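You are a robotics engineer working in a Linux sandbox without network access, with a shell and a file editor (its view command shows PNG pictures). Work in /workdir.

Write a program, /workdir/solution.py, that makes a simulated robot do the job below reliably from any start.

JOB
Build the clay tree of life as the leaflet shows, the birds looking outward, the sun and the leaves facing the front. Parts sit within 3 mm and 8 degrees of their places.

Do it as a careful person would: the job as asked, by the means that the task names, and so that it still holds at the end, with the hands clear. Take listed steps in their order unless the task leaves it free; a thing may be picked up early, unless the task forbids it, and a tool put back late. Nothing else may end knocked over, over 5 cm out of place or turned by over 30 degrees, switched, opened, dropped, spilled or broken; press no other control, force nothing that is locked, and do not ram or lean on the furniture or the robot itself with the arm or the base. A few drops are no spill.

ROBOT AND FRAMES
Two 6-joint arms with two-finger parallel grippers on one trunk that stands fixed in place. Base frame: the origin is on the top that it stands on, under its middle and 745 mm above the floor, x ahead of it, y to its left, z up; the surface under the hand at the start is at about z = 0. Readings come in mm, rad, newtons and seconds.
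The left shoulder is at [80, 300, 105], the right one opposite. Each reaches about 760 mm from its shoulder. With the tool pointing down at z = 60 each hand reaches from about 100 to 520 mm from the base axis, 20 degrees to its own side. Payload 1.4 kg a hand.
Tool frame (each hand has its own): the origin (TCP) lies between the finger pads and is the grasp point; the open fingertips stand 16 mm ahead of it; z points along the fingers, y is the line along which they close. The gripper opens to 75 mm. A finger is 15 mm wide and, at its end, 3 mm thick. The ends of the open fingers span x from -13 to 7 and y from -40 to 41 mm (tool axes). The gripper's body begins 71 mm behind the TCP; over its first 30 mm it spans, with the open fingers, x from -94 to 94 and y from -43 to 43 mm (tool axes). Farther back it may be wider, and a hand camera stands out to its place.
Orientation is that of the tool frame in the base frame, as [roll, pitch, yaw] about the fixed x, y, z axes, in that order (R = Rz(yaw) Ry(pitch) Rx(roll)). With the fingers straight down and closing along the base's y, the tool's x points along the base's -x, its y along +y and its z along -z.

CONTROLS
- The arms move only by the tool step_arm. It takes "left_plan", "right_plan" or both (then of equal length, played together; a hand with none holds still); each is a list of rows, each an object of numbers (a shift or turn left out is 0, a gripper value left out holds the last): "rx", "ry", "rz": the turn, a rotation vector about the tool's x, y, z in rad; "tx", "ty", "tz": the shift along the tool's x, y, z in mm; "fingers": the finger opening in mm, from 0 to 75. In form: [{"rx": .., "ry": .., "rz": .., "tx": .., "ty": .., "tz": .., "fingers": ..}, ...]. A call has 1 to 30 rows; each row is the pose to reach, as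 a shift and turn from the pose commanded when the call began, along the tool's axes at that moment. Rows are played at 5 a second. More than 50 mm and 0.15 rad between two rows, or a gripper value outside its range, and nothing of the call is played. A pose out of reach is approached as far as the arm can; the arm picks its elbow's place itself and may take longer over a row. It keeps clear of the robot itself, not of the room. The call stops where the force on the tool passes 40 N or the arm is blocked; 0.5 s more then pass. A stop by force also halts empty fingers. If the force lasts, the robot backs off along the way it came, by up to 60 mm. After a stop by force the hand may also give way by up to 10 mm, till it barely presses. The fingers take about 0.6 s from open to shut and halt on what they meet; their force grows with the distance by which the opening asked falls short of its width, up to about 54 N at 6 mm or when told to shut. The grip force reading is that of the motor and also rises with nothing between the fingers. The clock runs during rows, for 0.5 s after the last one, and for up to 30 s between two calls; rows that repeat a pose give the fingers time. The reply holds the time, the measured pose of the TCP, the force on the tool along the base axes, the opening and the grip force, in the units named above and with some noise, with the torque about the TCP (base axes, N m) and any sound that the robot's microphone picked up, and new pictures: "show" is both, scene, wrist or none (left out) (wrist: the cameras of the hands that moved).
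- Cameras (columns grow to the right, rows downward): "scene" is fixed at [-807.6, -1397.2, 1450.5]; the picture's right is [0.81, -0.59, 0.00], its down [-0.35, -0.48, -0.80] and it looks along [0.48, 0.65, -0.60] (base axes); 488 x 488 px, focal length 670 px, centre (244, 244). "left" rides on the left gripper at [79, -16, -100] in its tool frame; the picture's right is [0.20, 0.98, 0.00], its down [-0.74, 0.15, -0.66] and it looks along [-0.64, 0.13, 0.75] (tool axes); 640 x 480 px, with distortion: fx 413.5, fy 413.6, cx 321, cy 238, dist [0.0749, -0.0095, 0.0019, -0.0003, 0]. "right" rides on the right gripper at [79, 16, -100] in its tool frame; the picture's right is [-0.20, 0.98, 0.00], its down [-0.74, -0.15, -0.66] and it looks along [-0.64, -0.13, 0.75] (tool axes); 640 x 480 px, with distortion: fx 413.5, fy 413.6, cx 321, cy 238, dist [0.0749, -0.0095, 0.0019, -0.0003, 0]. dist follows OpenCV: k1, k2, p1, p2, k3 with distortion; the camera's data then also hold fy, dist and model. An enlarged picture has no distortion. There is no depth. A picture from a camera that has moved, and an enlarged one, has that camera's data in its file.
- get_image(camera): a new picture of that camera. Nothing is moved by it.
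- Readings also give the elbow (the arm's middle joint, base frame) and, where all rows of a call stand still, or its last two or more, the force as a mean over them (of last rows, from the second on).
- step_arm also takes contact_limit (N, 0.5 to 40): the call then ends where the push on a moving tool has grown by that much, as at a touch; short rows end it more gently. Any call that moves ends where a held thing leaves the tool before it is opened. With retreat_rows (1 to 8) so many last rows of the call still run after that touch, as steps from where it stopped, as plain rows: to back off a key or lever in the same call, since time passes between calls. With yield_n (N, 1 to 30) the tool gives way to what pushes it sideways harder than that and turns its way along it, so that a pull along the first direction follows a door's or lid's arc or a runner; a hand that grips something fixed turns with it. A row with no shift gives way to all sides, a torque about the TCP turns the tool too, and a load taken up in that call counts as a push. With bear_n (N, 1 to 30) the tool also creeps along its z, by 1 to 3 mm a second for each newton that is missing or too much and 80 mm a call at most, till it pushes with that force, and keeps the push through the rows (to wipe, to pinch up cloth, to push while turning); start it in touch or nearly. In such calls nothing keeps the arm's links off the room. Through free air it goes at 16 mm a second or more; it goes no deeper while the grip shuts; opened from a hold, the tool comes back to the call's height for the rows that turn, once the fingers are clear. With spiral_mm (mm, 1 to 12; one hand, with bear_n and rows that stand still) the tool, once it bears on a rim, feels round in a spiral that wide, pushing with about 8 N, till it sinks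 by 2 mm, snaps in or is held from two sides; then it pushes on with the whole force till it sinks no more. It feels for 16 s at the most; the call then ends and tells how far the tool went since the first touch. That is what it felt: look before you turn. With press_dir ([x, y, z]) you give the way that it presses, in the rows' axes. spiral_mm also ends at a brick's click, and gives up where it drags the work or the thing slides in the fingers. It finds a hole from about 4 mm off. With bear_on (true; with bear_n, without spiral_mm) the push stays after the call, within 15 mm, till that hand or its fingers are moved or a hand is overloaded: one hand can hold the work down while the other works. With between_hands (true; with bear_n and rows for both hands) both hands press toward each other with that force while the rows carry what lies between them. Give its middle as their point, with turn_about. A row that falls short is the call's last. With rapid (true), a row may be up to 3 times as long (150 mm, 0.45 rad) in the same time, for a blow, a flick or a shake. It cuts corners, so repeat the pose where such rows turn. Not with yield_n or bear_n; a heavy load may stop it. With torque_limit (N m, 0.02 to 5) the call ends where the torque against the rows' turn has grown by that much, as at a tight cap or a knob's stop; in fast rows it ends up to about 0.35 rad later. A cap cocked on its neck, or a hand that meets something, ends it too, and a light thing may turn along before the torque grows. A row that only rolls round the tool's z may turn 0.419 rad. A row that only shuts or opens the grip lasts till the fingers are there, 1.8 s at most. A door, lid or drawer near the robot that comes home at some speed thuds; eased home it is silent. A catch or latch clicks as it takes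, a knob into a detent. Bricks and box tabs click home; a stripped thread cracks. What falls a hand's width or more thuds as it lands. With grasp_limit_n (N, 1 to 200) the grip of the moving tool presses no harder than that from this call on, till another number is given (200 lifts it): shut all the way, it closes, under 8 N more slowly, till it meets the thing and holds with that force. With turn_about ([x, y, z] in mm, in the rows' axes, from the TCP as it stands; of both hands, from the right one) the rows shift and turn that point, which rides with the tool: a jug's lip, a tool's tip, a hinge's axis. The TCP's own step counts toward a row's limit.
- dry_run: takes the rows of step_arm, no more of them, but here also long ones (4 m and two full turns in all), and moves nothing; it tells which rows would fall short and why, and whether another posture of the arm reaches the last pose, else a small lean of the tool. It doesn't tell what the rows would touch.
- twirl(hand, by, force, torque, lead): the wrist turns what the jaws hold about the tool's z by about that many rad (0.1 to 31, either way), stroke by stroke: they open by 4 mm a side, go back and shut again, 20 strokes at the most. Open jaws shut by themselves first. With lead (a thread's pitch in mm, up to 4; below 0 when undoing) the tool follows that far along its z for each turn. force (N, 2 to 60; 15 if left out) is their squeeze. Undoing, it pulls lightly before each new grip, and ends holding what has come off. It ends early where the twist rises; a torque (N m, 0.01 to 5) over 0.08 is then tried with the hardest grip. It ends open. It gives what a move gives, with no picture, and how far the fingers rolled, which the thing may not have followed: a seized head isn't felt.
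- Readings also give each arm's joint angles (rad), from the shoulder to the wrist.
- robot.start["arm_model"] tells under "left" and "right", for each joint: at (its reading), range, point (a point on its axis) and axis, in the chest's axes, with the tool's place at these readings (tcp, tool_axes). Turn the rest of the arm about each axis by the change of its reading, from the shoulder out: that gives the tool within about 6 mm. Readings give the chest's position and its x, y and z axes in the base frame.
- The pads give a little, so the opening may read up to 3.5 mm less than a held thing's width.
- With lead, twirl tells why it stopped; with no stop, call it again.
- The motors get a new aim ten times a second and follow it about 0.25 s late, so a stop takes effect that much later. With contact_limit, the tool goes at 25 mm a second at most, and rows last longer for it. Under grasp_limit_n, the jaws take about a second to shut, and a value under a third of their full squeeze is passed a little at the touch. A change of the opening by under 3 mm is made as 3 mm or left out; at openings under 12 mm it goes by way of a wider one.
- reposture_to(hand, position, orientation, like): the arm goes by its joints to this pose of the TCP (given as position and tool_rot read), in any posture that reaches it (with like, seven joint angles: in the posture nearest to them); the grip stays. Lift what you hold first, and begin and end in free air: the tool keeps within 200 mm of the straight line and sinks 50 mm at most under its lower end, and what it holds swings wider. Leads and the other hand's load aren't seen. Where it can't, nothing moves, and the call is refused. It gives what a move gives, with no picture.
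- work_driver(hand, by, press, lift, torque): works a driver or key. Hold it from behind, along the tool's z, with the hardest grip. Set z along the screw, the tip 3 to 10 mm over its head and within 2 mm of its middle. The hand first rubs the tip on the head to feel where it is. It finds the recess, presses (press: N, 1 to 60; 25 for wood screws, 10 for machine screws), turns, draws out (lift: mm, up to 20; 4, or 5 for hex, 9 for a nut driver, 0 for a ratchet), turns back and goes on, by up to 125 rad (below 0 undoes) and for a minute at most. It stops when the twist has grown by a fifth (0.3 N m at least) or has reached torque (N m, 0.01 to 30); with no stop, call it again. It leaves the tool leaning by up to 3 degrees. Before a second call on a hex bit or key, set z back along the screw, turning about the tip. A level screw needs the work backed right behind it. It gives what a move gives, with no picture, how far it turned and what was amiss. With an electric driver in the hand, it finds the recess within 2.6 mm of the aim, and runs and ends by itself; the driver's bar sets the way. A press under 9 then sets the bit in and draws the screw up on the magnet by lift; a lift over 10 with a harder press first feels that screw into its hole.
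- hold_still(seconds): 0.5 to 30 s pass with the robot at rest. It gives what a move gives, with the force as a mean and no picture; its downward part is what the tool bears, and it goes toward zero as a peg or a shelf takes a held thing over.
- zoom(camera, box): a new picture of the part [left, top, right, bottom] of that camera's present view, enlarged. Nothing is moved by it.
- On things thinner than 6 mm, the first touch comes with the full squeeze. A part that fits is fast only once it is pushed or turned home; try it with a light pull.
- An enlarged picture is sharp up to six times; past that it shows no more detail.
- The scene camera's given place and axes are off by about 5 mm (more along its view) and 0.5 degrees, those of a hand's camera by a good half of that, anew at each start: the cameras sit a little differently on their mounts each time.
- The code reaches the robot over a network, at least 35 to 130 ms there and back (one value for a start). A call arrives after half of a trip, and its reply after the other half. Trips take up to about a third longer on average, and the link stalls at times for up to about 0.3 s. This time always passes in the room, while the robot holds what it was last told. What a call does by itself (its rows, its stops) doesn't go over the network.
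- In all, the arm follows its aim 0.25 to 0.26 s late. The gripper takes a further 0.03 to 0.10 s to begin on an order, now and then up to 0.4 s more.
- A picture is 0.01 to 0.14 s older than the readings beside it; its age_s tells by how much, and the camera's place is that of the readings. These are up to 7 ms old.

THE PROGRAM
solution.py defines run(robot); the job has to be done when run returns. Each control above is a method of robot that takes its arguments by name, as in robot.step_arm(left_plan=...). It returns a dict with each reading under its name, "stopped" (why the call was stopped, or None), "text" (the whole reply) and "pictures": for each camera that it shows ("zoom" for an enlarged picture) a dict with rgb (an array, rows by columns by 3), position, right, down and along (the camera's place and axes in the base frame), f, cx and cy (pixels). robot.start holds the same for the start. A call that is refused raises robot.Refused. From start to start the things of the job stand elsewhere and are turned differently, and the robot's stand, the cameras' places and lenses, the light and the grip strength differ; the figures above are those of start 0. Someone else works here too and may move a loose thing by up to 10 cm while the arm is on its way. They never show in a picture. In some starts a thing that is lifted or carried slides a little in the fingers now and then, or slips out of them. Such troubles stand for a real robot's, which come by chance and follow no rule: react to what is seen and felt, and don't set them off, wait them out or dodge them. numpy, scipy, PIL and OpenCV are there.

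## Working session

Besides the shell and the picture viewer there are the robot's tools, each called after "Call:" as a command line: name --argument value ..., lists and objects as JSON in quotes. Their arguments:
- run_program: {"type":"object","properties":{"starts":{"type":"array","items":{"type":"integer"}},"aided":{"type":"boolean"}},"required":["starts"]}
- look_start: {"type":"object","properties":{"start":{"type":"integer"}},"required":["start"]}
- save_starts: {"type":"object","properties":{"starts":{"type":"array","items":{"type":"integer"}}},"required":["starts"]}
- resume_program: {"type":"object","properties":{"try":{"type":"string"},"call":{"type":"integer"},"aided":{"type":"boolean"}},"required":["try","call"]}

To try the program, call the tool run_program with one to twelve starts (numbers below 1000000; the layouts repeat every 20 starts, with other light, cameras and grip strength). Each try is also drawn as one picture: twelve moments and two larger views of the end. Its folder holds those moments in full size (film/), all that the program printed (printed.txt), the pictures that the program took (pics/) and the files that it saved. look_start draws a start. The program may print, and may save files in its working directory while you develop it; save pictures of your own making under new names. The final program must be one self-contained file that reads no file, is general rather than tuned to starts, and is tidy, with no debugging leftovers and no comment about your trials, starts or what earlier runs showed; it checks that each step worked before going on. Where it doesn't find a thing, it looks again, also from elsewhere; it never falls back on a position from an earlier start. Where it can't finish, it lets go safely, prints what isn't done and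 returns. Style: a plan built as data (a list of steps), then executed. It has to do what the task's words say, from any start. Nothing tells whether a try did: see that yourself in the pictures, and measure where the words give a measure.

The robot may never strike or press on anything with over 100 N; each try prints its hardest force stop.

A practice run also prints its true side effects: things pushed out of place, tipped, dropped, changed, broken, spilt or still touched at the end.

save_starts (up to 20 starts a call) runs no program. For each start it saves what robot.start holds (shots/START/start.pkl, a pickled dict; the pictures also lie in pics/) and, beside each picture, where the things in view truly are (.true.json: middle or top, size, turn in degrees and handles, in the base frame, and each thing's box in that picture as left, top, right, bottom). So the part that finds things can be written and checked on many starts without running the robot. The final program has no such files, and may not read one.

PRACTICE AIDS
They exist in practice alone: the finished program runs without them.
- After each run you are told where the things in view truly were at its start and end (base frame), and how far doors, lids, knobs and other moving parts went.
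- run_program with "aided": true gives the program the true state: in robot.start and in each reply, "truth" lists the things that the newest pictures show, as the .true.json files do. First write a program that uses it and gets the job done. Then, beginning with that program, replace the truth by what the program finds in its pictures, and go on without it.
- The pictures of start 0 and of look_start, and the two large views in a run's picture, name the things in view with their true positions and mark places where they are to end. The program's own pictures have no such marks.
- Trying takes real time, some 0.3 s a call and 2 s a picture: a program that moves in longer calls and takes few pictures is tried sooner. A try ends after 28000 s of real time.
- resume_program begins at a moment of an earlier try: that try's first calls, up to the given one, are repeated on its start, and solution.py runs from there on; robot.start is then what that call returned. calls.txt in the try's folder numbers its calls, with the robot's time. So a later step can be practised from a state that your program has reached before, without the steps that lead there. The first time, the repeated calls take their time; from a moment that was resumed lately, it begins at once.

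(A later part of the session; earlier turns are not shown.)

```bash
cd /workdir && wc -l src/*.py dev/*.py && cat dev/build.sh
```

```text
   111 src/a_geometry.py
   126 src/b_mesh.py
    79 src/c_models.py
   241 src/d_vision.py
    65 src/d_zgrid.py
   268 src/e_arm.py
   207 src/f_room.py
    51 src/g_plan.py
    75 src/h_carry.py
    24 dev/base.py
    25 dev/fake.py
    60 dev/grid.py
    28 dev/hooks.py
    39 dev/kcal.py
    33 dev/kcal2.py
    49 dev/kin.py
    78 dev/lib0.py
   126 dev/lib1.py
    15 dev/mont.py
    44 dev/poses.py
    28 dev/rect.py
    16 dev/show.py
     8 dev/stub.py
    10 dev/t1.py
    39 dev/vt.py
     8 dev/why.py
    18 dev/x_back.py
    23 dev/x_survey.py
  1894 total
#!/bin/sh
# build.sh [experiment.py] : with an experiment the dev hooks are added
cd /workdir
if [ -n "$1" ]; then cat src/*.py dev/hooks.py "$@" > solution.py; else cat src/*.py > solution.py; fi
python3 -m py_compile solution.py
```

```bash
cd /workdir && cat src/a_geometry.py src/b_mesh.py src/c_models.py
```

```text
from collections import namedtuple
from functools import cached_property, lru_cache
from itertools import product

import cv2
import numpy as np
from scipy.optimize import least_squares
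from scipy.spatial import cKDTree
from scipy.spatial.distance import cdist
from scipy.spatial.transform import Rotation

# --------------------------------------------------------------------------- geometry

X, Y, Z = np.eye(3)


def length(v):
    return np.linalg.norm(v, axis=-1)


def unit(v):
    v = np.asarray(v, float)
    return v / np.maximum(length(v)[..., None], 1e-12)


def turn(vector):
    """Rotation matrix of a rotation vector, or of each of many."""
    return Rotation.from_rotvec(np.array(vector, float)).as_matrix()


def turn_vector(matrix):
    return Rotation.from_matrix(np.array(matrix)).as_rotvec()


def about(axis, degrees):
    return turn(np.multiply.outer(np.radians(degrees), axis))


def turn_onto(a, b):
    """The shortest rotation that takes direction a to direction b."""
    axis = np.cross(a, b)
    return turn(unit(axis) * np.arctan2(length(axis), np.dot(a, b)))


def angle_between(a, b):
    return np.degrees(np.arccos(np.clip((unit(a) * unit(b)).sum(-1), -1, 1)))


def wrap(value, period):
    return (value + period / 2) % period - period / 2


def rotated(matrix, vector):
    return (matrix @ np.asarray(vector, float)[..., None])[..., 0]


def combinations(*values):
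    """One array for each list of values, which together run through all their combinations."""
    return np.array(list(product(*values)), float).T


class Pose:
    """A rigid transform, or many of them: position p (mm) and rotation matrix R."""

    def __init__(self, p=(0, 0, 0), R=np.eye(3)):
        self.p, self.R = np.array(p, float), np.array(R, float)

    @classmethod
    def from_axes(cls, p, axes):
        return cls(p, Rotation.from_matrix(np.transpose(axes)).as_matrix())

    def __mul__(self, other):
        return Pose(self.p + rotated(self.R, other.p), self.R @ other.R)

    def __call__(self, points):
        points = np.asarray(points, float)
        return points @ self.R.swapaxes(-1, -2) + (self.p[:, None] if self.p.ndim == points.ndim == 2 else self.p)

    def __getitem__(self, index):
        return Pose(self.p[index], np.broadcast_to(self.R, self.p.shape + (3,))[index])

    def inverse(self):
        back = self.R.swapaxes(-1, -2)
        return Pose(-rotated(back, self.p), back)

    def shifted(self, by):
        return Pose(self.p + by, self.R)

    def turned(self, matrix, pivot):
        return Pose(pivot + rotated(matrix, self.p - pivot), matrix @ self.R)

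    def towards(self, other, shares):
        return Pose(self.p + np.multiply.outer(shares, other.p - self.p),
                    turn(np.multiply.outer(shares, turn_vector(other.R @ self.R.T))) @ self.R)

    def angle_to(self, other):
        return np.degrees(length(turn_vector(other.R @ self.R.swapaxes(-1, -2))))

    @property
    def up(self):
        return self.R[..., 2]

    @property
    def yaw(self):
        return np.degrees(np.arctan2(self.R[1, 0] - self.R[0, 1], self.R[0, 0] + self.R[1, 1]))

    @property
    def tilt(self):
        return angle_between(self.up, Z)


# --------------------------------------------------------------------------- shapes of the things

COLOURS = dict(
    orange=(175, 80, 35), pink=(190, 62, 120), yellow=(200, 155, 35), green=(62, 125, 42), lime=(135, 160, 50),
    red=(175, 48, 48), blue=(52, 82, 175), purple=(88, 50, 130), teal=(38, 112, 125), white=(185, 183, 180),
    clay=(165, 85, 58), wood=(145, 112, 68), gold=(180, 125, 28), dark=(40, 36, 34))
COLOUR_NAMES = list(COLOURS)


def skin(rings, colour):
    """Triangles over a stack of closed rings of points; colour is one name, or one for each band."""
    rings = np.asarray(rings, float)
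    count, n = rings.shape[:2]
    k, i = (a.ravel() for a in np.meshgrid(np.arange(count - 1), np.arange(n), indexing='ij'))
    a, b = k * n + i, k * n + (i + 1) % n
    names = [colour] * (count - 1) if isinstance(colour, str) else colour
    paint = np.array([COLOUR_NAMES.index(name) for name in names])[k]
    return rings.reshape(-1, 3), np.r_[np.c_[a, b, b + n], np.c_[a, b + n, a + n]], np.r_[paint, paint]


def lathe(colour, sides, profile, at=(0, 0, 0), axis=Z, phase=0, petals=0):
    """A turned body. The profile runs (radius, height[, ripple]) from the bottom over the outside to the top."""
    t = (np.arange(sides) + phase) * 2 * np.pi / sides
    rings = []
    for r, z, *ripple in profile:
        r = r + sum(ripple) * np.cos(petals * t)
        rings.append(np.c_[r * np.cos(t), r * np.sin(t), np.full(sides, z)])
    return skin(np.array(rings) @ turn_onto(Z, axis).T + at, colour)


def slab(colour, corners, half, bevel, at=(0, 0, 0), mirror=False):
    """A convex plate that faces x, with corners (y, z) running from +y over the top, and eased edges."""
    c = np.array(corners, float)
    if mirror:
        c = np.r_[c, (c * [-1, 1])[::-1]]
    out = unit(np.roll(c, -1, 0) - c) @ [[0, -1], [1, 0]]
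    mitre = out + np.roll(out, 1, 0)
    inner = c - bevel * mitre / (mitre * out).sum(1, keepdims=True)
    middle = np.tile(c.mean(0), (len(c), 1))
    layers = [(middle, -half), (inner, -half), (c, bevel - half), (c, half - bevel), (inner, half), (middle, half)]
    return skin(np.array([np.c_[np.full(len(c), x), ring] for ring, x in layers]) + at, colour)


def block(colour, layers):
    """An upright bar from layers (half length in x, half length in y, cut off the corners, height)."""
    signs = np.array([(1, 1), (1, 1), (-1, 1), (-1, 1), (-1, -1), (-1, -1), (1, -1), (1, -1)])
    cuts = np.array([(0, 1), (1, 0), (1, 0), (0, 1)] * 2)
    return skin([np.c_[signs * ([a, b] - cuts * cut), np.full(8, z)] for a, b, cut, z in layers], colour)


def hub(colour, sides, profile, hole):
    """A turned body with a square hole through it."""
    t = np.arange(sides) * 2 * np.pi / sides
    circle = np.c_[np.cos(t), np.sin(t)]
    square = hole * circle / np.abs(circle).max(1, keepdims=True)
    layers = [(square, profile[0][1])] + [(r * circle, z) for r, z in profile] + [(square, profile[-1][1])]
    return skin([np.c_[ring, np.full(sides, z)] for ring, z in layers + layers[:1]], colour)


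def branch(colour, radius, path, sides=12):
    """A round limb along a path of (y, z)."""
    path = np.c_[np.zeros(len(path)), path]
    legs = unit(np.diff(path, axis=0))
    along = unit(np.r_[legs[:1], legs[:-1] + legs[1:], legs[-1:]])
    t = np.arange(sides)[:, None] * 2 * np.pi / sides
    rings = [p + radius * (np.cos(t) * X + np.sin(t) * np.cross(a, X)) for p, a in zip(path, along)]
    return skin([np.tile(path[0], (sides, 1))] + rings + [np.tile(path[-1], (sides, 1))], colour)


def knob(colour, at, radius):
    profile = [(0, -1), (.4, -1), (1, -.25), (1, .25), (.4, 1), (0, 1)]
    return lathe(colour, 8, np.array(profile) * radius, at)


def around(count, solid, axis=Z, centre=(0, 0, 0)):
    """Copies of a solid, evenly spaced round an axis."""
    points, faces, paint = solid
    return merge([((points - centre) @ turn(axis * 2 * np.pi * k / count).T + centre, faces, paint)
                  for k in range(count)])


def merge(solids):
    starts = np.cumsum([0] + [len(s[0]) for s in solids])
    return (np.concatenate([s[0] for s in solids]), np.concatenate([s[1] + k for s, k in zip(solids, starts)]),
            np.concatenate([s[2] for s in solids]))


def thinned(points, spacing):
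    return points[np.unique(np.floor(points / spacing), axis=0, return_index=True)[1]]


class Shape:
    """A coloured triangle mesh that knows which of its edges show from a viewpoint."""

    def __init__(self, *solids):
        self.points, faces, paint = merge(solids)
        a, b, c = self.points[faces].transpose(1, 0, 2)
        normals = np.cross(b - a, c - a)
        real = np.linalg.norm(normals, axis=1) > 1e-6
        self.faces, self.paint, self.normals = faces[real], paint[real], unit(normals[real])
        _, first, same = np.unique(self.points.round(4) + 0.0, axis=0, return_index=True, return_inverse=True)
        ends = np.sort(first[same.ravel()][self.faces[:, [0, 1, 1, 2, 2, 0]].reshape(-1, 2)], axis=1)
        order = np.lexsort(ends.T)
        pair = np.flatnonzero((ends[order[:-1]] == ends[order[1:]]).all(1))
        self.edges = ends[order[pair]]
        self.sides = np.c_[order[pair], order[pair + 1]] // 3
        left, right = self.sides.T
        self.sharp = ((self.normals[left] * self.normals[right]).sum(1) < .6) | (self.paint[left] != self.paint[right])

    @cached_property
    def cloud(self):
        """Points about 3 mm apart all over the surface."""
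        a, b, c = self.points[self.faces].transpose(1, 0, 2)
        area = np.cumsum(length(np.cross(b - a, c - a))) / 2
        k = np.searchsorted(area, np.arange(0, area[-1], 2.0))
        u, v = np.sort(np.outer(np.arange(len(k)), [.754878, .569840]) % 1).T[..., None]
        return thinned(np.r_[self.points, a[k] * u + b[k] * (v - u) + c[k] * (1 - v)], 3)

    def facing(self, eye):
        return ((eye - self.points[self.faces[:, 0]]) * self.normals).sum(1) > 0

    def drawn_edges(self, eye):
        front = self.facing(eye)[self.sides]
        return np.flatnonzero((front[:, 0] != front[:, 1]) | (front.all(1) & self.sharp))


def peg():
    return lathe('wood', 12, [(0, -14), (2.0, -14), (3.0, -12.5), (3.0, 0), (0, 0)])


def flower(petals, heart):
    return Shape(
        peg(), lathe('green', 16, [(0, 0), (6.8, 0), (6.8, 8.0), (9.0, 12.0), (0, 12.0)]),
        lathe(petals, 48, [(0, 12.0), (9.0, 12.0, 0.8), (16.0, 15.0, 1.4), (16.0, 23.0, 1.4), (13.0, 26.0, 1.2),
                           (5.0, 24.0, 0.4), (0, 24.0)], petals=8),
        lathe(heart, 8, [(0, 23), (5.3, 24), (5.3, 26.5), (2.2, 29.5), (0, 29.5)]))


def socket(y, z):
    body = lathe(['white'] * 6 + ['dark'] * 2, 20, [(0, -22), (9.5, -22), (12.5, -18.0), (12.5, -2.5), (10.8, 0),
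                                                    (4.6, 0), (3.5, -1.1), (3.5, -16), (0, -16)], (0, y, z))
    return merge([body, knob('pink', (12.2, y, z - 11.5), 3.0), knob('pink', (-12.2, y, z - 11.5), 3.0)])


def bough(sockets, limbs, dots):
    half = [socket(y, z) for y, z in sockets] + [branch('teal', 7.8, path) for path in limbs]
    half += [knob('yellow', (x, y, z), 2.5) for y, z in dots for x in (-7.8, 7.8)]
    return Shape(hub('teal', 24, [(15.5, 0), (18.5, 4.0), (18.5, 18.0), (15.5, 22)], 7.5), around(2, merge(half)))


def make_shapes():
    return {
        'trunk': Shape(
            block('clay', [(0, 0, 0, 0), (52.5, 65.0, 0, 0), (52.5, 65.0, 0, 22), (0, 0, 0, 22)]),
            *[lathe('dark', 16, [(0, 22), (3.5, 22), (3.5, 22.05), (0, 22.05)], (-32.0, y, 0)) for y in (40, -40)],
            lathe('teal', 24, [(0, 22), (27.5, 22), (18.0, 37.0), (16.0, 46.0), (20.0, 60), (0, 60)]),
            around(10, knob('white', (0, 17.5, 41.5), 3.0)),
            block('wood', [(7.0, 7.0, 0.7, 60), (7.0, 7.0, 0.7, 161.0), (6.2, 6.2, 0.5, 162), (0, 0, 0, 162)])),
        'long bough': bough([(56.0, 22.0), (102.0, 32.0), (148.0, 52.0)],
                            [[(17, 10.0), (46, 9.0)], [(67, 9.0), (79.0, 9.0), (89.0, 19.0)],
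                             [(113, 19.0), (125.0, 19.0), (135.0, 40.0)]], [(31.0, 10.0), (79.0, 9.0), (125.0, 19.0)]),
        'short bough': bough([(50.0, 28.0), (94.0, 46.0)],
                             [[(17, 11.0), (28.0, 11.0), (38.0, 16.0)], [(61, 15.0), (72.0, 15.0), (81.0, 34.0)]],
                             [(28.0, 11.0), (72.0, 15.0)]),
        'bead': Shape(lathe(['purple'] * 3 + ['gold'] + ['purple'] * 5, 20, [
            (10.3, 0), (15.5, 0), (14.0, 6.0), (20.5, 18.5), (20.5, 21.5), (14.0, 34.0), (15.7, 40), (10.3, 40),
            (10.3, 20), (10.3, 0)])),
        'sun': Shape(
            lathe('gold', 20, [(0, 0), (15.5, 0), (18.5, 4.0), (18.5, 17.0), (12.0, 24.0), (0, 24.0)]),
            lathe('gold', 24, [(0, -6.0), (20.0, -6.0), (20.0, 6.0), (0, 6.0)], (0, 0, 47.0), X),
            around(12, slab('orange', [(4.3, 66.0), (0, 76.0), (-4.3, 66.0)], 4.0, 0.3), X, (0, 0, 47.0)),
            *[lathe('dark', 12, [(0, -6.1), (2.0, -6.1), (2.0, -6), (0, -6)], (0, y, 50.5), X) for y in (5.5, -5.5)]),
        'holder': Shape(peg(), lathe('orange', 20, [
            (0, 0), (6.5, 0), (9.0, 3.0), (17.0, 6.0), (17.0, 9.0), (12.3, 9.0), (12.3, 22), (9.0, 22), (7.5, 20.0),
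            (7.5, 9), (0, 9)])),
        'candle': Shape(lathe('white', 16, [(0, 0), (6.0, 0), (7.0, 1.0), (7.0, 69.0), (3.0, 76), (0, 76)]),
                        lathe('white', 6, [(0, 76), (0.7, 76), (0.7, 83.0), (0, 83.0)])),
        'pink flower': flower('pink', 'yellow'),
        'yellow flower': flower('yellow', 'pink'),
        'pear': Shape(peg(), lathe('lime', 16, [(0, 0), (6.0, 0), (10.5, 4.0), (12.0, 8.0), (12.0, 16.0), (6.5, 24.0),
                                                (5.0, 29.0), (2.5, 30.0), (0, 30.0)]),
                      lathe('dark', 6, [(0, 30), (0.9, 30), (0.9, 35.0), (0, 35.0)])),
        'apple': Shape(peg(), lathe('red', 16, [(0, 0), (7.0, 0), (11.0, 3.0), (12.8, 7.0), (12.8, 19.0), (8.0, 25.0),
                                                (0, 25.0)]),
                       lathe('dark', 6, [(0, 25), (0.9, 25), (0.9, 30.0), (0, 30.0)])),
        'leaf': Shape(peg(), lathe('green', 16, [(0, 0), (7.2, 0), (6.3, 6.0), (0, 6.0)]),
                      slab('green', [(4.0, 5.0), (11.0, 16.0), (10.8, 21.0), (0.6, 38.0)], 4.5, 0.6, mirror=True),
                      around(2, slab('white', [(0.7, 8.0), (0.7, 31.0)], 0.1, 0.01, (-4.6, 0, 0), mirror=True))),
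        'bird': Shape(
            peg(), lathe('yellow', 16, [(0, 0), (7.2, 0), (5.5, 9.0), (0, 9.0)]),
            lathe('blue', 16, [(0, -17.0), (4.0, -17.0), (8.5, -12.0), (10.7, -4.0), (10.0, 5.0), (6.5, 12.0),
                               (3.0, 16.0), (0, 16.0)], (0, 0, 18.0), Y),
            lathe('blue', 12, [(0, -7.5), (3.2, -7.5), (7.5, -2.2), (7.5, 2.2), (3.2, 7.5), (0, 7.5)],
                  (0, -12.5, 30.5)),
            lathe('yellow', 8, [(0, 0), (2.5, 0), (0.3, 8.0), (0, 8.0)], (0, -19.0, 30.5), -Y),
            slab('pink', [(15.0, 16.0), (27.5, 28.0), (22.0, 35.0), (11.0, 21.0)], 3.0, 0.4),
            *[slab('white', [(11.0, 17.0), (-4.0, 19.5), (-6.5, 17.0), (-2.5, 12.0)], 0.8, 0.2, (x, 0, 0))
              for x in (10.2, -10.2)],
            *[knob('dark', (x, -15.0, 32.0), 1.3) for x in (6.8, -6.8)]),
    }


SHAPES = make_shapes()
```

```bash
cd /workdir && cat src/d_vision.py src/d_zgrid.py
```

```text
# --------------------------------------------------------------------------- seeing

PALETTE = np.array(list(COLOURS.values()), np.float32)
DARK, WHITE = COLOUR_NAMES.index('dark'), COLOUR_NAMES.index('white')
UNKNOWN = -1
WHOLE = (np.zeros(3), np.inf)


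def camera_of(data):
    return Pose.from_axes(data['position'], [data['right'], data['down'], data['along']])


class Picture:
    """An undistorted picture with the place of the camera that took it."""

    def __init__(self, rgb, focal, centre, camera):
        some = rgb[::4, ::4].reshape(-1, 3).astype(float)
        greys = some[(np.ptp(some, axis=1) < .22 * some.max(1)) & (some.mean(1) > 85)]
        grey = np.median(greys, 0) if len(greys) > .03 * len(some) else np.full(3, 140.)
        self.rgb, self.grey = (rgb * (grey.mean() / grey)).astype(np.float32), grey.mean()
        self.focal, self.centre, self.camera = np.array(focal, float), np.array(centre, float), camera
        self.size = np.array(rgb.shape[1::-1])
        self.blurred = {}

    @classmethod
    def of(cls, data, camera):
        rgb, focal, centre = data['rgb'], (data['f'], data.get('fy', data['f'])), (data['cx'], data['cy'])
        if 'dist' in data:
            lens = np.array([[focal[0], 0, centre[0] - .5], [0, focal[1], centre[1] - .5], [0, 0, 1]])
            maps = cv2.initUndistortRectifyMap(lens, np.array(data['dist'], float), None, lens, rgb.shape[1::-1],
                                               cv2.CV_32FC1)
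            rgb = cv2.remap(rgb, *maps, cv2.INTER_CUBIC, borderMode=cv2.BORDER_REPLICATE)
        return cls(rgb, focal, centre, camera)

    def pixels(self, local):
        """Where points of the camera's frame show."""
        return self.centre + self.focal * local[..., :2] / np.maximum(local[..., 2:], 1)

    def project(self, points):
        return self.pixels(self.camera.inverse()(points))

    def rays(self, uv):
        flat = (np.asarray(uv, float) - self.centre) / self.focal
        return np.concatenate([flat, np.ones_like(flat[..., :1])], -1)

    def on_level(self, uv, height):
        ray = self.rays(uv) @ self.camera.R.T
        return self.camera.p + ray * (height - self.camera.p[2]) / np.minimum(ray[..., 2:], -1e-3)

    def holds(self, uv, margin=0):
        return ((uv > margin) & (uv < self.size - margin)).all(-1)

    def sample(self, uv, blur):
        if blur not in self.blurred:
            self.blurred[blur] = cv2.GaussianBlur(self.rgb, (0, 0), blur)
        return cv2.remap(self.blurred[blur], (uv - .5).astype(np.float32), None, cv2.INTER_LINEAR,
                         borderMode=cv2.BORDER_REPLICATE)


def likeness(rgb, paint):
    """How well colours agree with paints (indices that broadcast), whatever the shading: 0 to 1."""
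    def split(colour):
        level = colour.mean(-1)
        chroma = (colour - level[..., None]) / (level[..., None] + 8)
        return level, chroma, np.sqrt((chroma ** 2).sum(-1)) + 1e-6

    level, chroma, strength = split(rgb)
    _, wanted, wanted_strength = split(PALETTE[paint])
    hue = (chroma * wanted).sum(-1) / (strength * wanted_strength)
    coloured = np.exp((hue - 1) / .045) * np.clip(strength / wanted_strength * 2.5 - .5, 0, 1)
    white = np.clip(2 - strength / .2, 0, 1) * np.clip(level / 30 - 1.5, 0, 1)
    dark = np.clip(3 - level / 55, 0, 1)
    return np.where(paint == DARK, dark, np.where(paint == WHITE, white, coloured))


def cast(picture, things, uv):
    """Depth and paint of the nearest of some (shape, pose) at each pixel."""
    depth, paint = np.full(len(uv), np.inf), np.full(len(uv), UNKNOWN)
    for shape, pose in things:
        seen = picture.camera.inverse() * pose
        local = seen(shape.points)
        flat = picture.pixels(local)
        front = np.flatnonzero(shape.facing(seen.inverse().p) & (local[shape.faces, 2].min(1) > 5))
        corners = flat[shape.faces[front]]
        low, high = corners.min(1), corners.max(1)
        near = ((high > uv.min(0)) & (low < uv.max(0))).all(1)
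        front, corners, low, high = front[near], corners[near], low[near], high[near]
        i, k = np.nonzero((uv[:, :1] >= low[:, 0]) & (uv[:, :1] <= high[:, 0])
                          & (uv[:, 1:] >= low[:, 1]) & (uv[:, 1:] <= high[:, 1]))
        d = corners[k] - uv[i, None]
        w = d[:, [1, 2, 0], 0] * d[:, [2, 0, 1], 1] - d[:, [1, 2, 0], 1] * d[:, [2, 0, 1], 0]
        inside = (w <= 0).all(1) & (w.sum(1) < -1e-9)
        i, k, w = i[inside], front[k[inside]], w[inside]
        z = w.sum(1) / (w / local[shape.faces[k], 2]).sum(1)
        np.minimum.at(depth, i, z)
        nearest = z <= depth[i]
        paint[i[nearest]] = shape.paint[k[nearest]]
    return depth, paint


class Outline:
    """Points on the edges of a shape that a picture should show, with the paint on both their sides.

    focus is a sphere (centre in the shape's frame, radius) beyond which edges are left out.
    """

    def __init__(self, picture, shape, pose, others=(), focus=WHOLE, count=500):
        seen = picture.camera.inverse() * pose
        ends = shape.edges[shape.drawn_edges(seen.inverse().p)]
        local = seen(shape.points[ends])
        flat = picture.pixels(local)
        span = length(flat[:, 1] - flat[:, 0])
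        span *= (local[..., 2].min(1) > 20) & (flat.max(1) > 0).all(1) & (flat.min(1) < picture.size).all(1)
        span *= length(np.clip(focus[0], shape.points[ends].min(1), shape.points[ends].max(1)) - focus[0]) < focus[1]
        total = np.cumsum(span)
        marks = np.arange(.5, total[-1], max(total[-1] / (2 * count), 1.5))
        k = np.searchsorted(total, marks)
        self.ends, self.share = ends[k], ((total[k] - marks) / span[k])[:, None]
        self.points = shape.points[self.ends[:, 0]] * (1 - self.share) + shape.points[self.ends[:, 1]] * self.share
        self.normal = unit(flat[k, 1] - flat[k, 0]) @ [[0, -1], [1, 0]]
        self.uv = picture.pixels(seen(self.points))
        self.paint = np.zeros((len(k), 2), int)
        self.keep(picture.holds(self.uv, 5) & (length(self.points - focus[0]) < focus[1]))
        if not len(self.uv):
            return
        probes = self.uv + self.normal * np.array([-.02, .02, -2, 2])[:, None, None]
        depth, paint = (a.reshape(4, -1) for a in cast(picture, [(shape, pose)], probes.reshape(-1, 2)))
        z = seen(self.points)[:, 2]
        shown = depth[:2].max(0) > z - .25
        if others:
            probes = self.uv + self.normal * np.array([-4, 4])[:, None, None]
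            shown &= cast(picture, others, probes.reshape(-1, 2))[0].reshape(2, -1).min(0) > z - 3
        self.paint = paint[2:].T
        self.keep(shown & (self.paint.max(1) >= 0))

    def keep(self, which):
        for name in ('ends', 'share', 'points', 'normal', 'uv', 'paint'):
            setattr(self, name, getattr(self, name)[which])

    @property
    def weight(self):
        """Creases within one paint show only where the light favours them."""
        return np.where(self.paint[:, 0] == self.paint[:, 1], .3, 1)

    def agreement(self, before, after):
        """How well the colours on the two sides of candidate edges suit each point."""
        paint = self.paint[:, None]
        like = [likeness(rgb, paint.max(2) * (paint[..., k] < 0) + paint[..., k] * (paint[..., k] >= 0))
                for k, rgb in enumerate((before, after))]
        plain = np.isin(paint.max(2), (WHITE, DARK))
        like = [np.where(paint[..., k] >= 0, .05 + .95 * a, 1 - np.where(plain, 0, .7) * a) for k, a in enumerate(like)]
        return like[0] * like[1]


def contrast(a, b):
    return np.sqrt(((a - b) ** 2).sum(-1)) / (a.mean(-1) + b.mean(-1) + 60)


def best_shift(picture, outline, reach):
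    """The shift in the picture, within reach pixels, that lays an outline best on what is there."""
    step = max(reach / 14, 1.0)
    u, v = np.meshgrid(*[np.arange(-reach, reach + .1, step)] * 2)
    shifts = np.c_[u.ravel(), v.ravel()]
    outline.keep(slice(None, None, len(outline.uv) // 160 + 1))
    gap = outline.normal[:, None] * (1 + step)
    before, after = (picture.sample(outline.uv[:, None] + shifts + side * gap, round(step * .5, 1)) for side in (-1, 1))
    score = outline.weight @ (np.tanh(contrast(before, after) / .12) * outline.agreement(before, after))
    return shifts[np.argmax(score * (1 - .1 * (shifts ** 2).sum(1) / reach ** 2))]


def find_edges(picture, outline, reach):
    """For each point of an outline: how far along its normal the edge is, and how surely."""
    steps = np.arange(-int(reach) - 4, int(reach) + 5)
    line = outline.uv[:, None] + outline.normal[:, None] * steps[:, None]
    along = (outline.normal @ [[0, 1], [-1, 0]])[:, None]
    rgb = sum(picture.sample(line + k * along, .7) for k in (-1, 0, 1)) / 3
    slope = np.sqrt(((rgb[:, 2:] - rgb[:, :-2]) ** 2).sum(-1))[:, 1:-1]
    left, middle, right = slope[:, :-2], slope[:, 1:-1], slope[:, 2:]
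    before, after = rgb[:, :-6], rgb[:, 6:]
    strength = np.tanh(contrast(rgb[:, 1:-5], rgb[:, 5:-1]) / .09) * outline.agreement(before, after)
    strength *= (middle >= left) & (middle > right) & picture.holds(line[:, 3:-3], 3)
    offset = steps[3:-3] + .5 * (left - right) / np.minimum(left - 2 * middle + right, -1e-6)
    best = (np.arange(len(rgb)), np.argmax(strength * np.exp(-.5 * (steps[3:-3] / reach) ** 2), 1))
    return np.clip(offset[best], -reach - 1, reach + 1), strength[best] * outline.weight


def edge_slopes(picture, outline, pose, pivot):
    """How the points of an outline move along their normals as the thing shifts, and turns about a point of it."""
    local = picture.camera.inverse()(pose(outline.points))
    n = outline.normal * picture.focal / local[:, 2:]
    push = np.c_[n, -(n * local[:, :2]).sum(1) / local[:, 2]] @ picture.camera.R.T
    return np.c_[push, np.cross((outline.points - pivot) @ pose.R.T, push)]


class Fit:
    """The pose in which a shape agrees best with some pictures.

    spread holds the doubt about the guess: mm along, then degrees about, the world's axes.
    score tells what share of the outline was found where it belongs; count, how many points were in view.
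    """

    def __init__(self, pictures, shape, guess, spread, others=(), search=4.0, focus=WHOLE):
        self.pose, self.score, self.count, self.scores = guess, 0.0, 0, np.zeros(len(pictures))
        prior, pivot = np.diag(1 / np.r_[spread[:3], np.radians(spread[3:])] ** 2), focus[0]

        def outlines():
            return [Outline(picture, shape, self.pose, others, focus) for picture in pictures]

        if search:
            self.shift_into_place(pictures, outlines(), search, prior[:3, :3])
        for reach in (9, 6, 4, 3, 2):
            used = [(k, p, o) for k, (p, o) in enumerate(zip(pictures, outlines())) if len(o.uv) > 8]
            if not used:
                return
            offset, sure = np.concatenate([find_edges(p, o, reach) for _, p, o in used], axis=1)
            slopes = np.concatenate([edge_slopes(p, o, self.pose, pivot) for _, p, o in used])
            share = np.concatenate([np.full(len(o.uv), min(1, 60 / len(o.uv))) for *_, o in used])
            drift = np.r_[self.pose(pivot) - guess(pivot), turn_vector(self.pose.R @ guess.R.T)]
            step = np.zeros(6)
            for scale in reach * np.array([.6, .4, .3, .25, .25]):
                weighted = slopes.T * sure * share / (scale + (offset - slopes @ step) ** 2 / scale) ** 2
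                step = np.linalg.solve(weighted @ slopes + prior, weighted @ offset - prior @ drift)
            self.pose = self.pose.turned(turn(step[3:]), self.pose(pivot)).shifted(step[:3])
        found = np.minimum(sure * 2, 1) * np.exp(-.5 * ((offset - slopes @ step) / 1.2) ** 2)
        possible = np.minimum(np.concatenate([o.weight for *_, o in used]) * 2, 1)
        source = np.concatenate([np.full(len(o.uv), k) for k, _, o in used])
        self.scores = np.bincount(source, found, len(pictures)) / (np.bincount(source, possible, len(pictures)) + 3)
        self.score, self.count = found.sum() / (possible.sum() + 3), len(sure)

    def shift_into_place(self, pictures, outlines, search, prior):
        information, pull = prior.copy(), np.zeros(3)
        for picture, outline in zip(pictures, outlines):
            if len(outline.uv) > 8:
                middle = picture.camera.inverse()(self.pose(outline.points.mean(0)))
                scale = picture.focal[0] / middle[2]
                slopes = np.c_[np.eye(2), -middle[:2] / middle[2]] @ picture.camera.R.T
                information += 4 * slopes.T @ slopes
                pull += 4 * slopes.T @ best_shift(picture, outline, search * scale) / scale
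        self.pose = self.pose.shifted(np.linalg.solve(information, pull))


# --------------------------------------------------------------------------- the mat's grid as a ruler

GRID = 20.0


def grid_lines(picture):
    """Points on thin dark lines over plain grey, with the direction of the line at each."""
    soft = cv2.GaussianBlur(picture.rgb, (0, 0), 1.2)
    level = cv2.GaussianBlur(np.log(picture.rgb.mean(2) + 5), (0, 0), 1.5)
    gx, gy = (cv2.Sobel(level, cv2.CV_32F, *order) / 8 for order in ((1, 0), (0, 1)))
    xx, yy, xy = (cv2.Sobel(level, cv2.CV_32F, *order) / 4 for order in ((2, 0), (0, 2), (1, 1)))
    plain = (np.ptp(soft, axis=2) < .24 * soft.max(2)) & (soft.mean(2) > 65) & (np.hypot(gx, gy) < .035)
    plain = cv2.erode(plain.astype(np.uint8), np.ones((9, 9), np.uint8), borderValue=0) > 0
    bend = np.maximum((xx + yy) / 2 + np.hypot((xx - yy) / 2, xy), 1e-6)
    angle = .5 * np.arctan2(*(cv2.GaussianBlur(a * bend, (0, 0), 3) for a in (2 * xy, xx - yy)))
    normal = np.dstack([np.cos(angle), np.sin(angle)])
    step = -normal * ((gx * normal[..., 0] + gy * normal[..., 1]) / bend)[..., None]
    v, u = np.nonzero(plain & (bend > .003) & (np.abs(xx + yy - bend) < .35 * bend) & (np.abs(step).max(2) < .5))
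    return np.c_[u, v] + step[v, u] + .5, normal[v, u] @ [[0, 1], [-1, 0]]


def camera_over_grid(picture, tolerance):
    """The camera's pose over the grid, its x and y only to within a square; None if too little grid shows.

    tolerance is the angle (rad) by which the pose that the picture came with may be wrong.
    """
    uv, along = grid_lines(picture)
    rays = picture.rays(uv)
    low = (unit(rays) @ picture.camera.R.T)[:, 2] < -.3
    if low.sum() < 500:
        return None
    rays, planes = rays[low], unit(np.cross(rays, picture.rays(uv + along))[low])
    each, R = np.arange(len(rays)), picture.camera.R
    normals = planes @ R.T
    R = turn(-Z * np.angle(np.exp(4j * np.arctan2(normals[:, 1], normals[:, 0])).sum()) / 4) @ R
    for scale in np.geomspace(tolerance, .015, 15):
        normals = planes @ R.T
        runs = np.abs(normals[:, :2]).argmin(1)
        error, slopes = normals[each, runs], np.cross(normals, np.eye(3)[runs])
        weighted = slopes.T * np.exp(-.5 * (error / scale) ** 2)
        R = turn(-np.linalg.solve(weighted @ slopes + 1e-3 * np.eye(3), weighted @ error)) @ R
    straight = (np.abs(error) < .04) & ((rays @ R.T)[:, 2] < -.2)
    rays, across, each = rays[straight], 1 - runs[straight], np.arange(straight.sum())

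    def reach():
        directions = rays @ R.T
        return directions / -directions[:, 2:]

    heights = picture.camera.p[2] * np.exp(np.arange(-1.5, 1.5, .002 / tolerance) * tolerance)
    waves = np.exp(2j * np.pi / GRID * np.outer(heights, reach()[each, across])) @ np.eye(2)[across]
    best = np.abs(waves).sum(1).argmax()
    place = np.r_[-np.angle(waves[best]) * GRID / (2 * np.pi), heights[best]]
    for scale in np.geomspace(2, .3, 15):
        arms = reach() * place[2]
        error = wrap((place + arms)[each, across], GRID)
        slopes = np.c_[np.eye(2)[across], arms[each, across] / place[2]]
        slopes = np.c_[slopes, np.cross(arms, slopes)]
        weight = np.exp(-.5 * (error / scale) ** 2)
        step = -np.linalg.solve((slopes.T * weight) @ slopes + 1e-6 * np.eye(6), (slopes.T * weight) @ error)
        place, R = place + step[:3], turn(step[3:]) @ R
    if weight.sum() < 500 or weight.mean() < .45 or (weight @ np.eye(2)[across]).min() < 100:
        return None
    return Pose(place, R)
```

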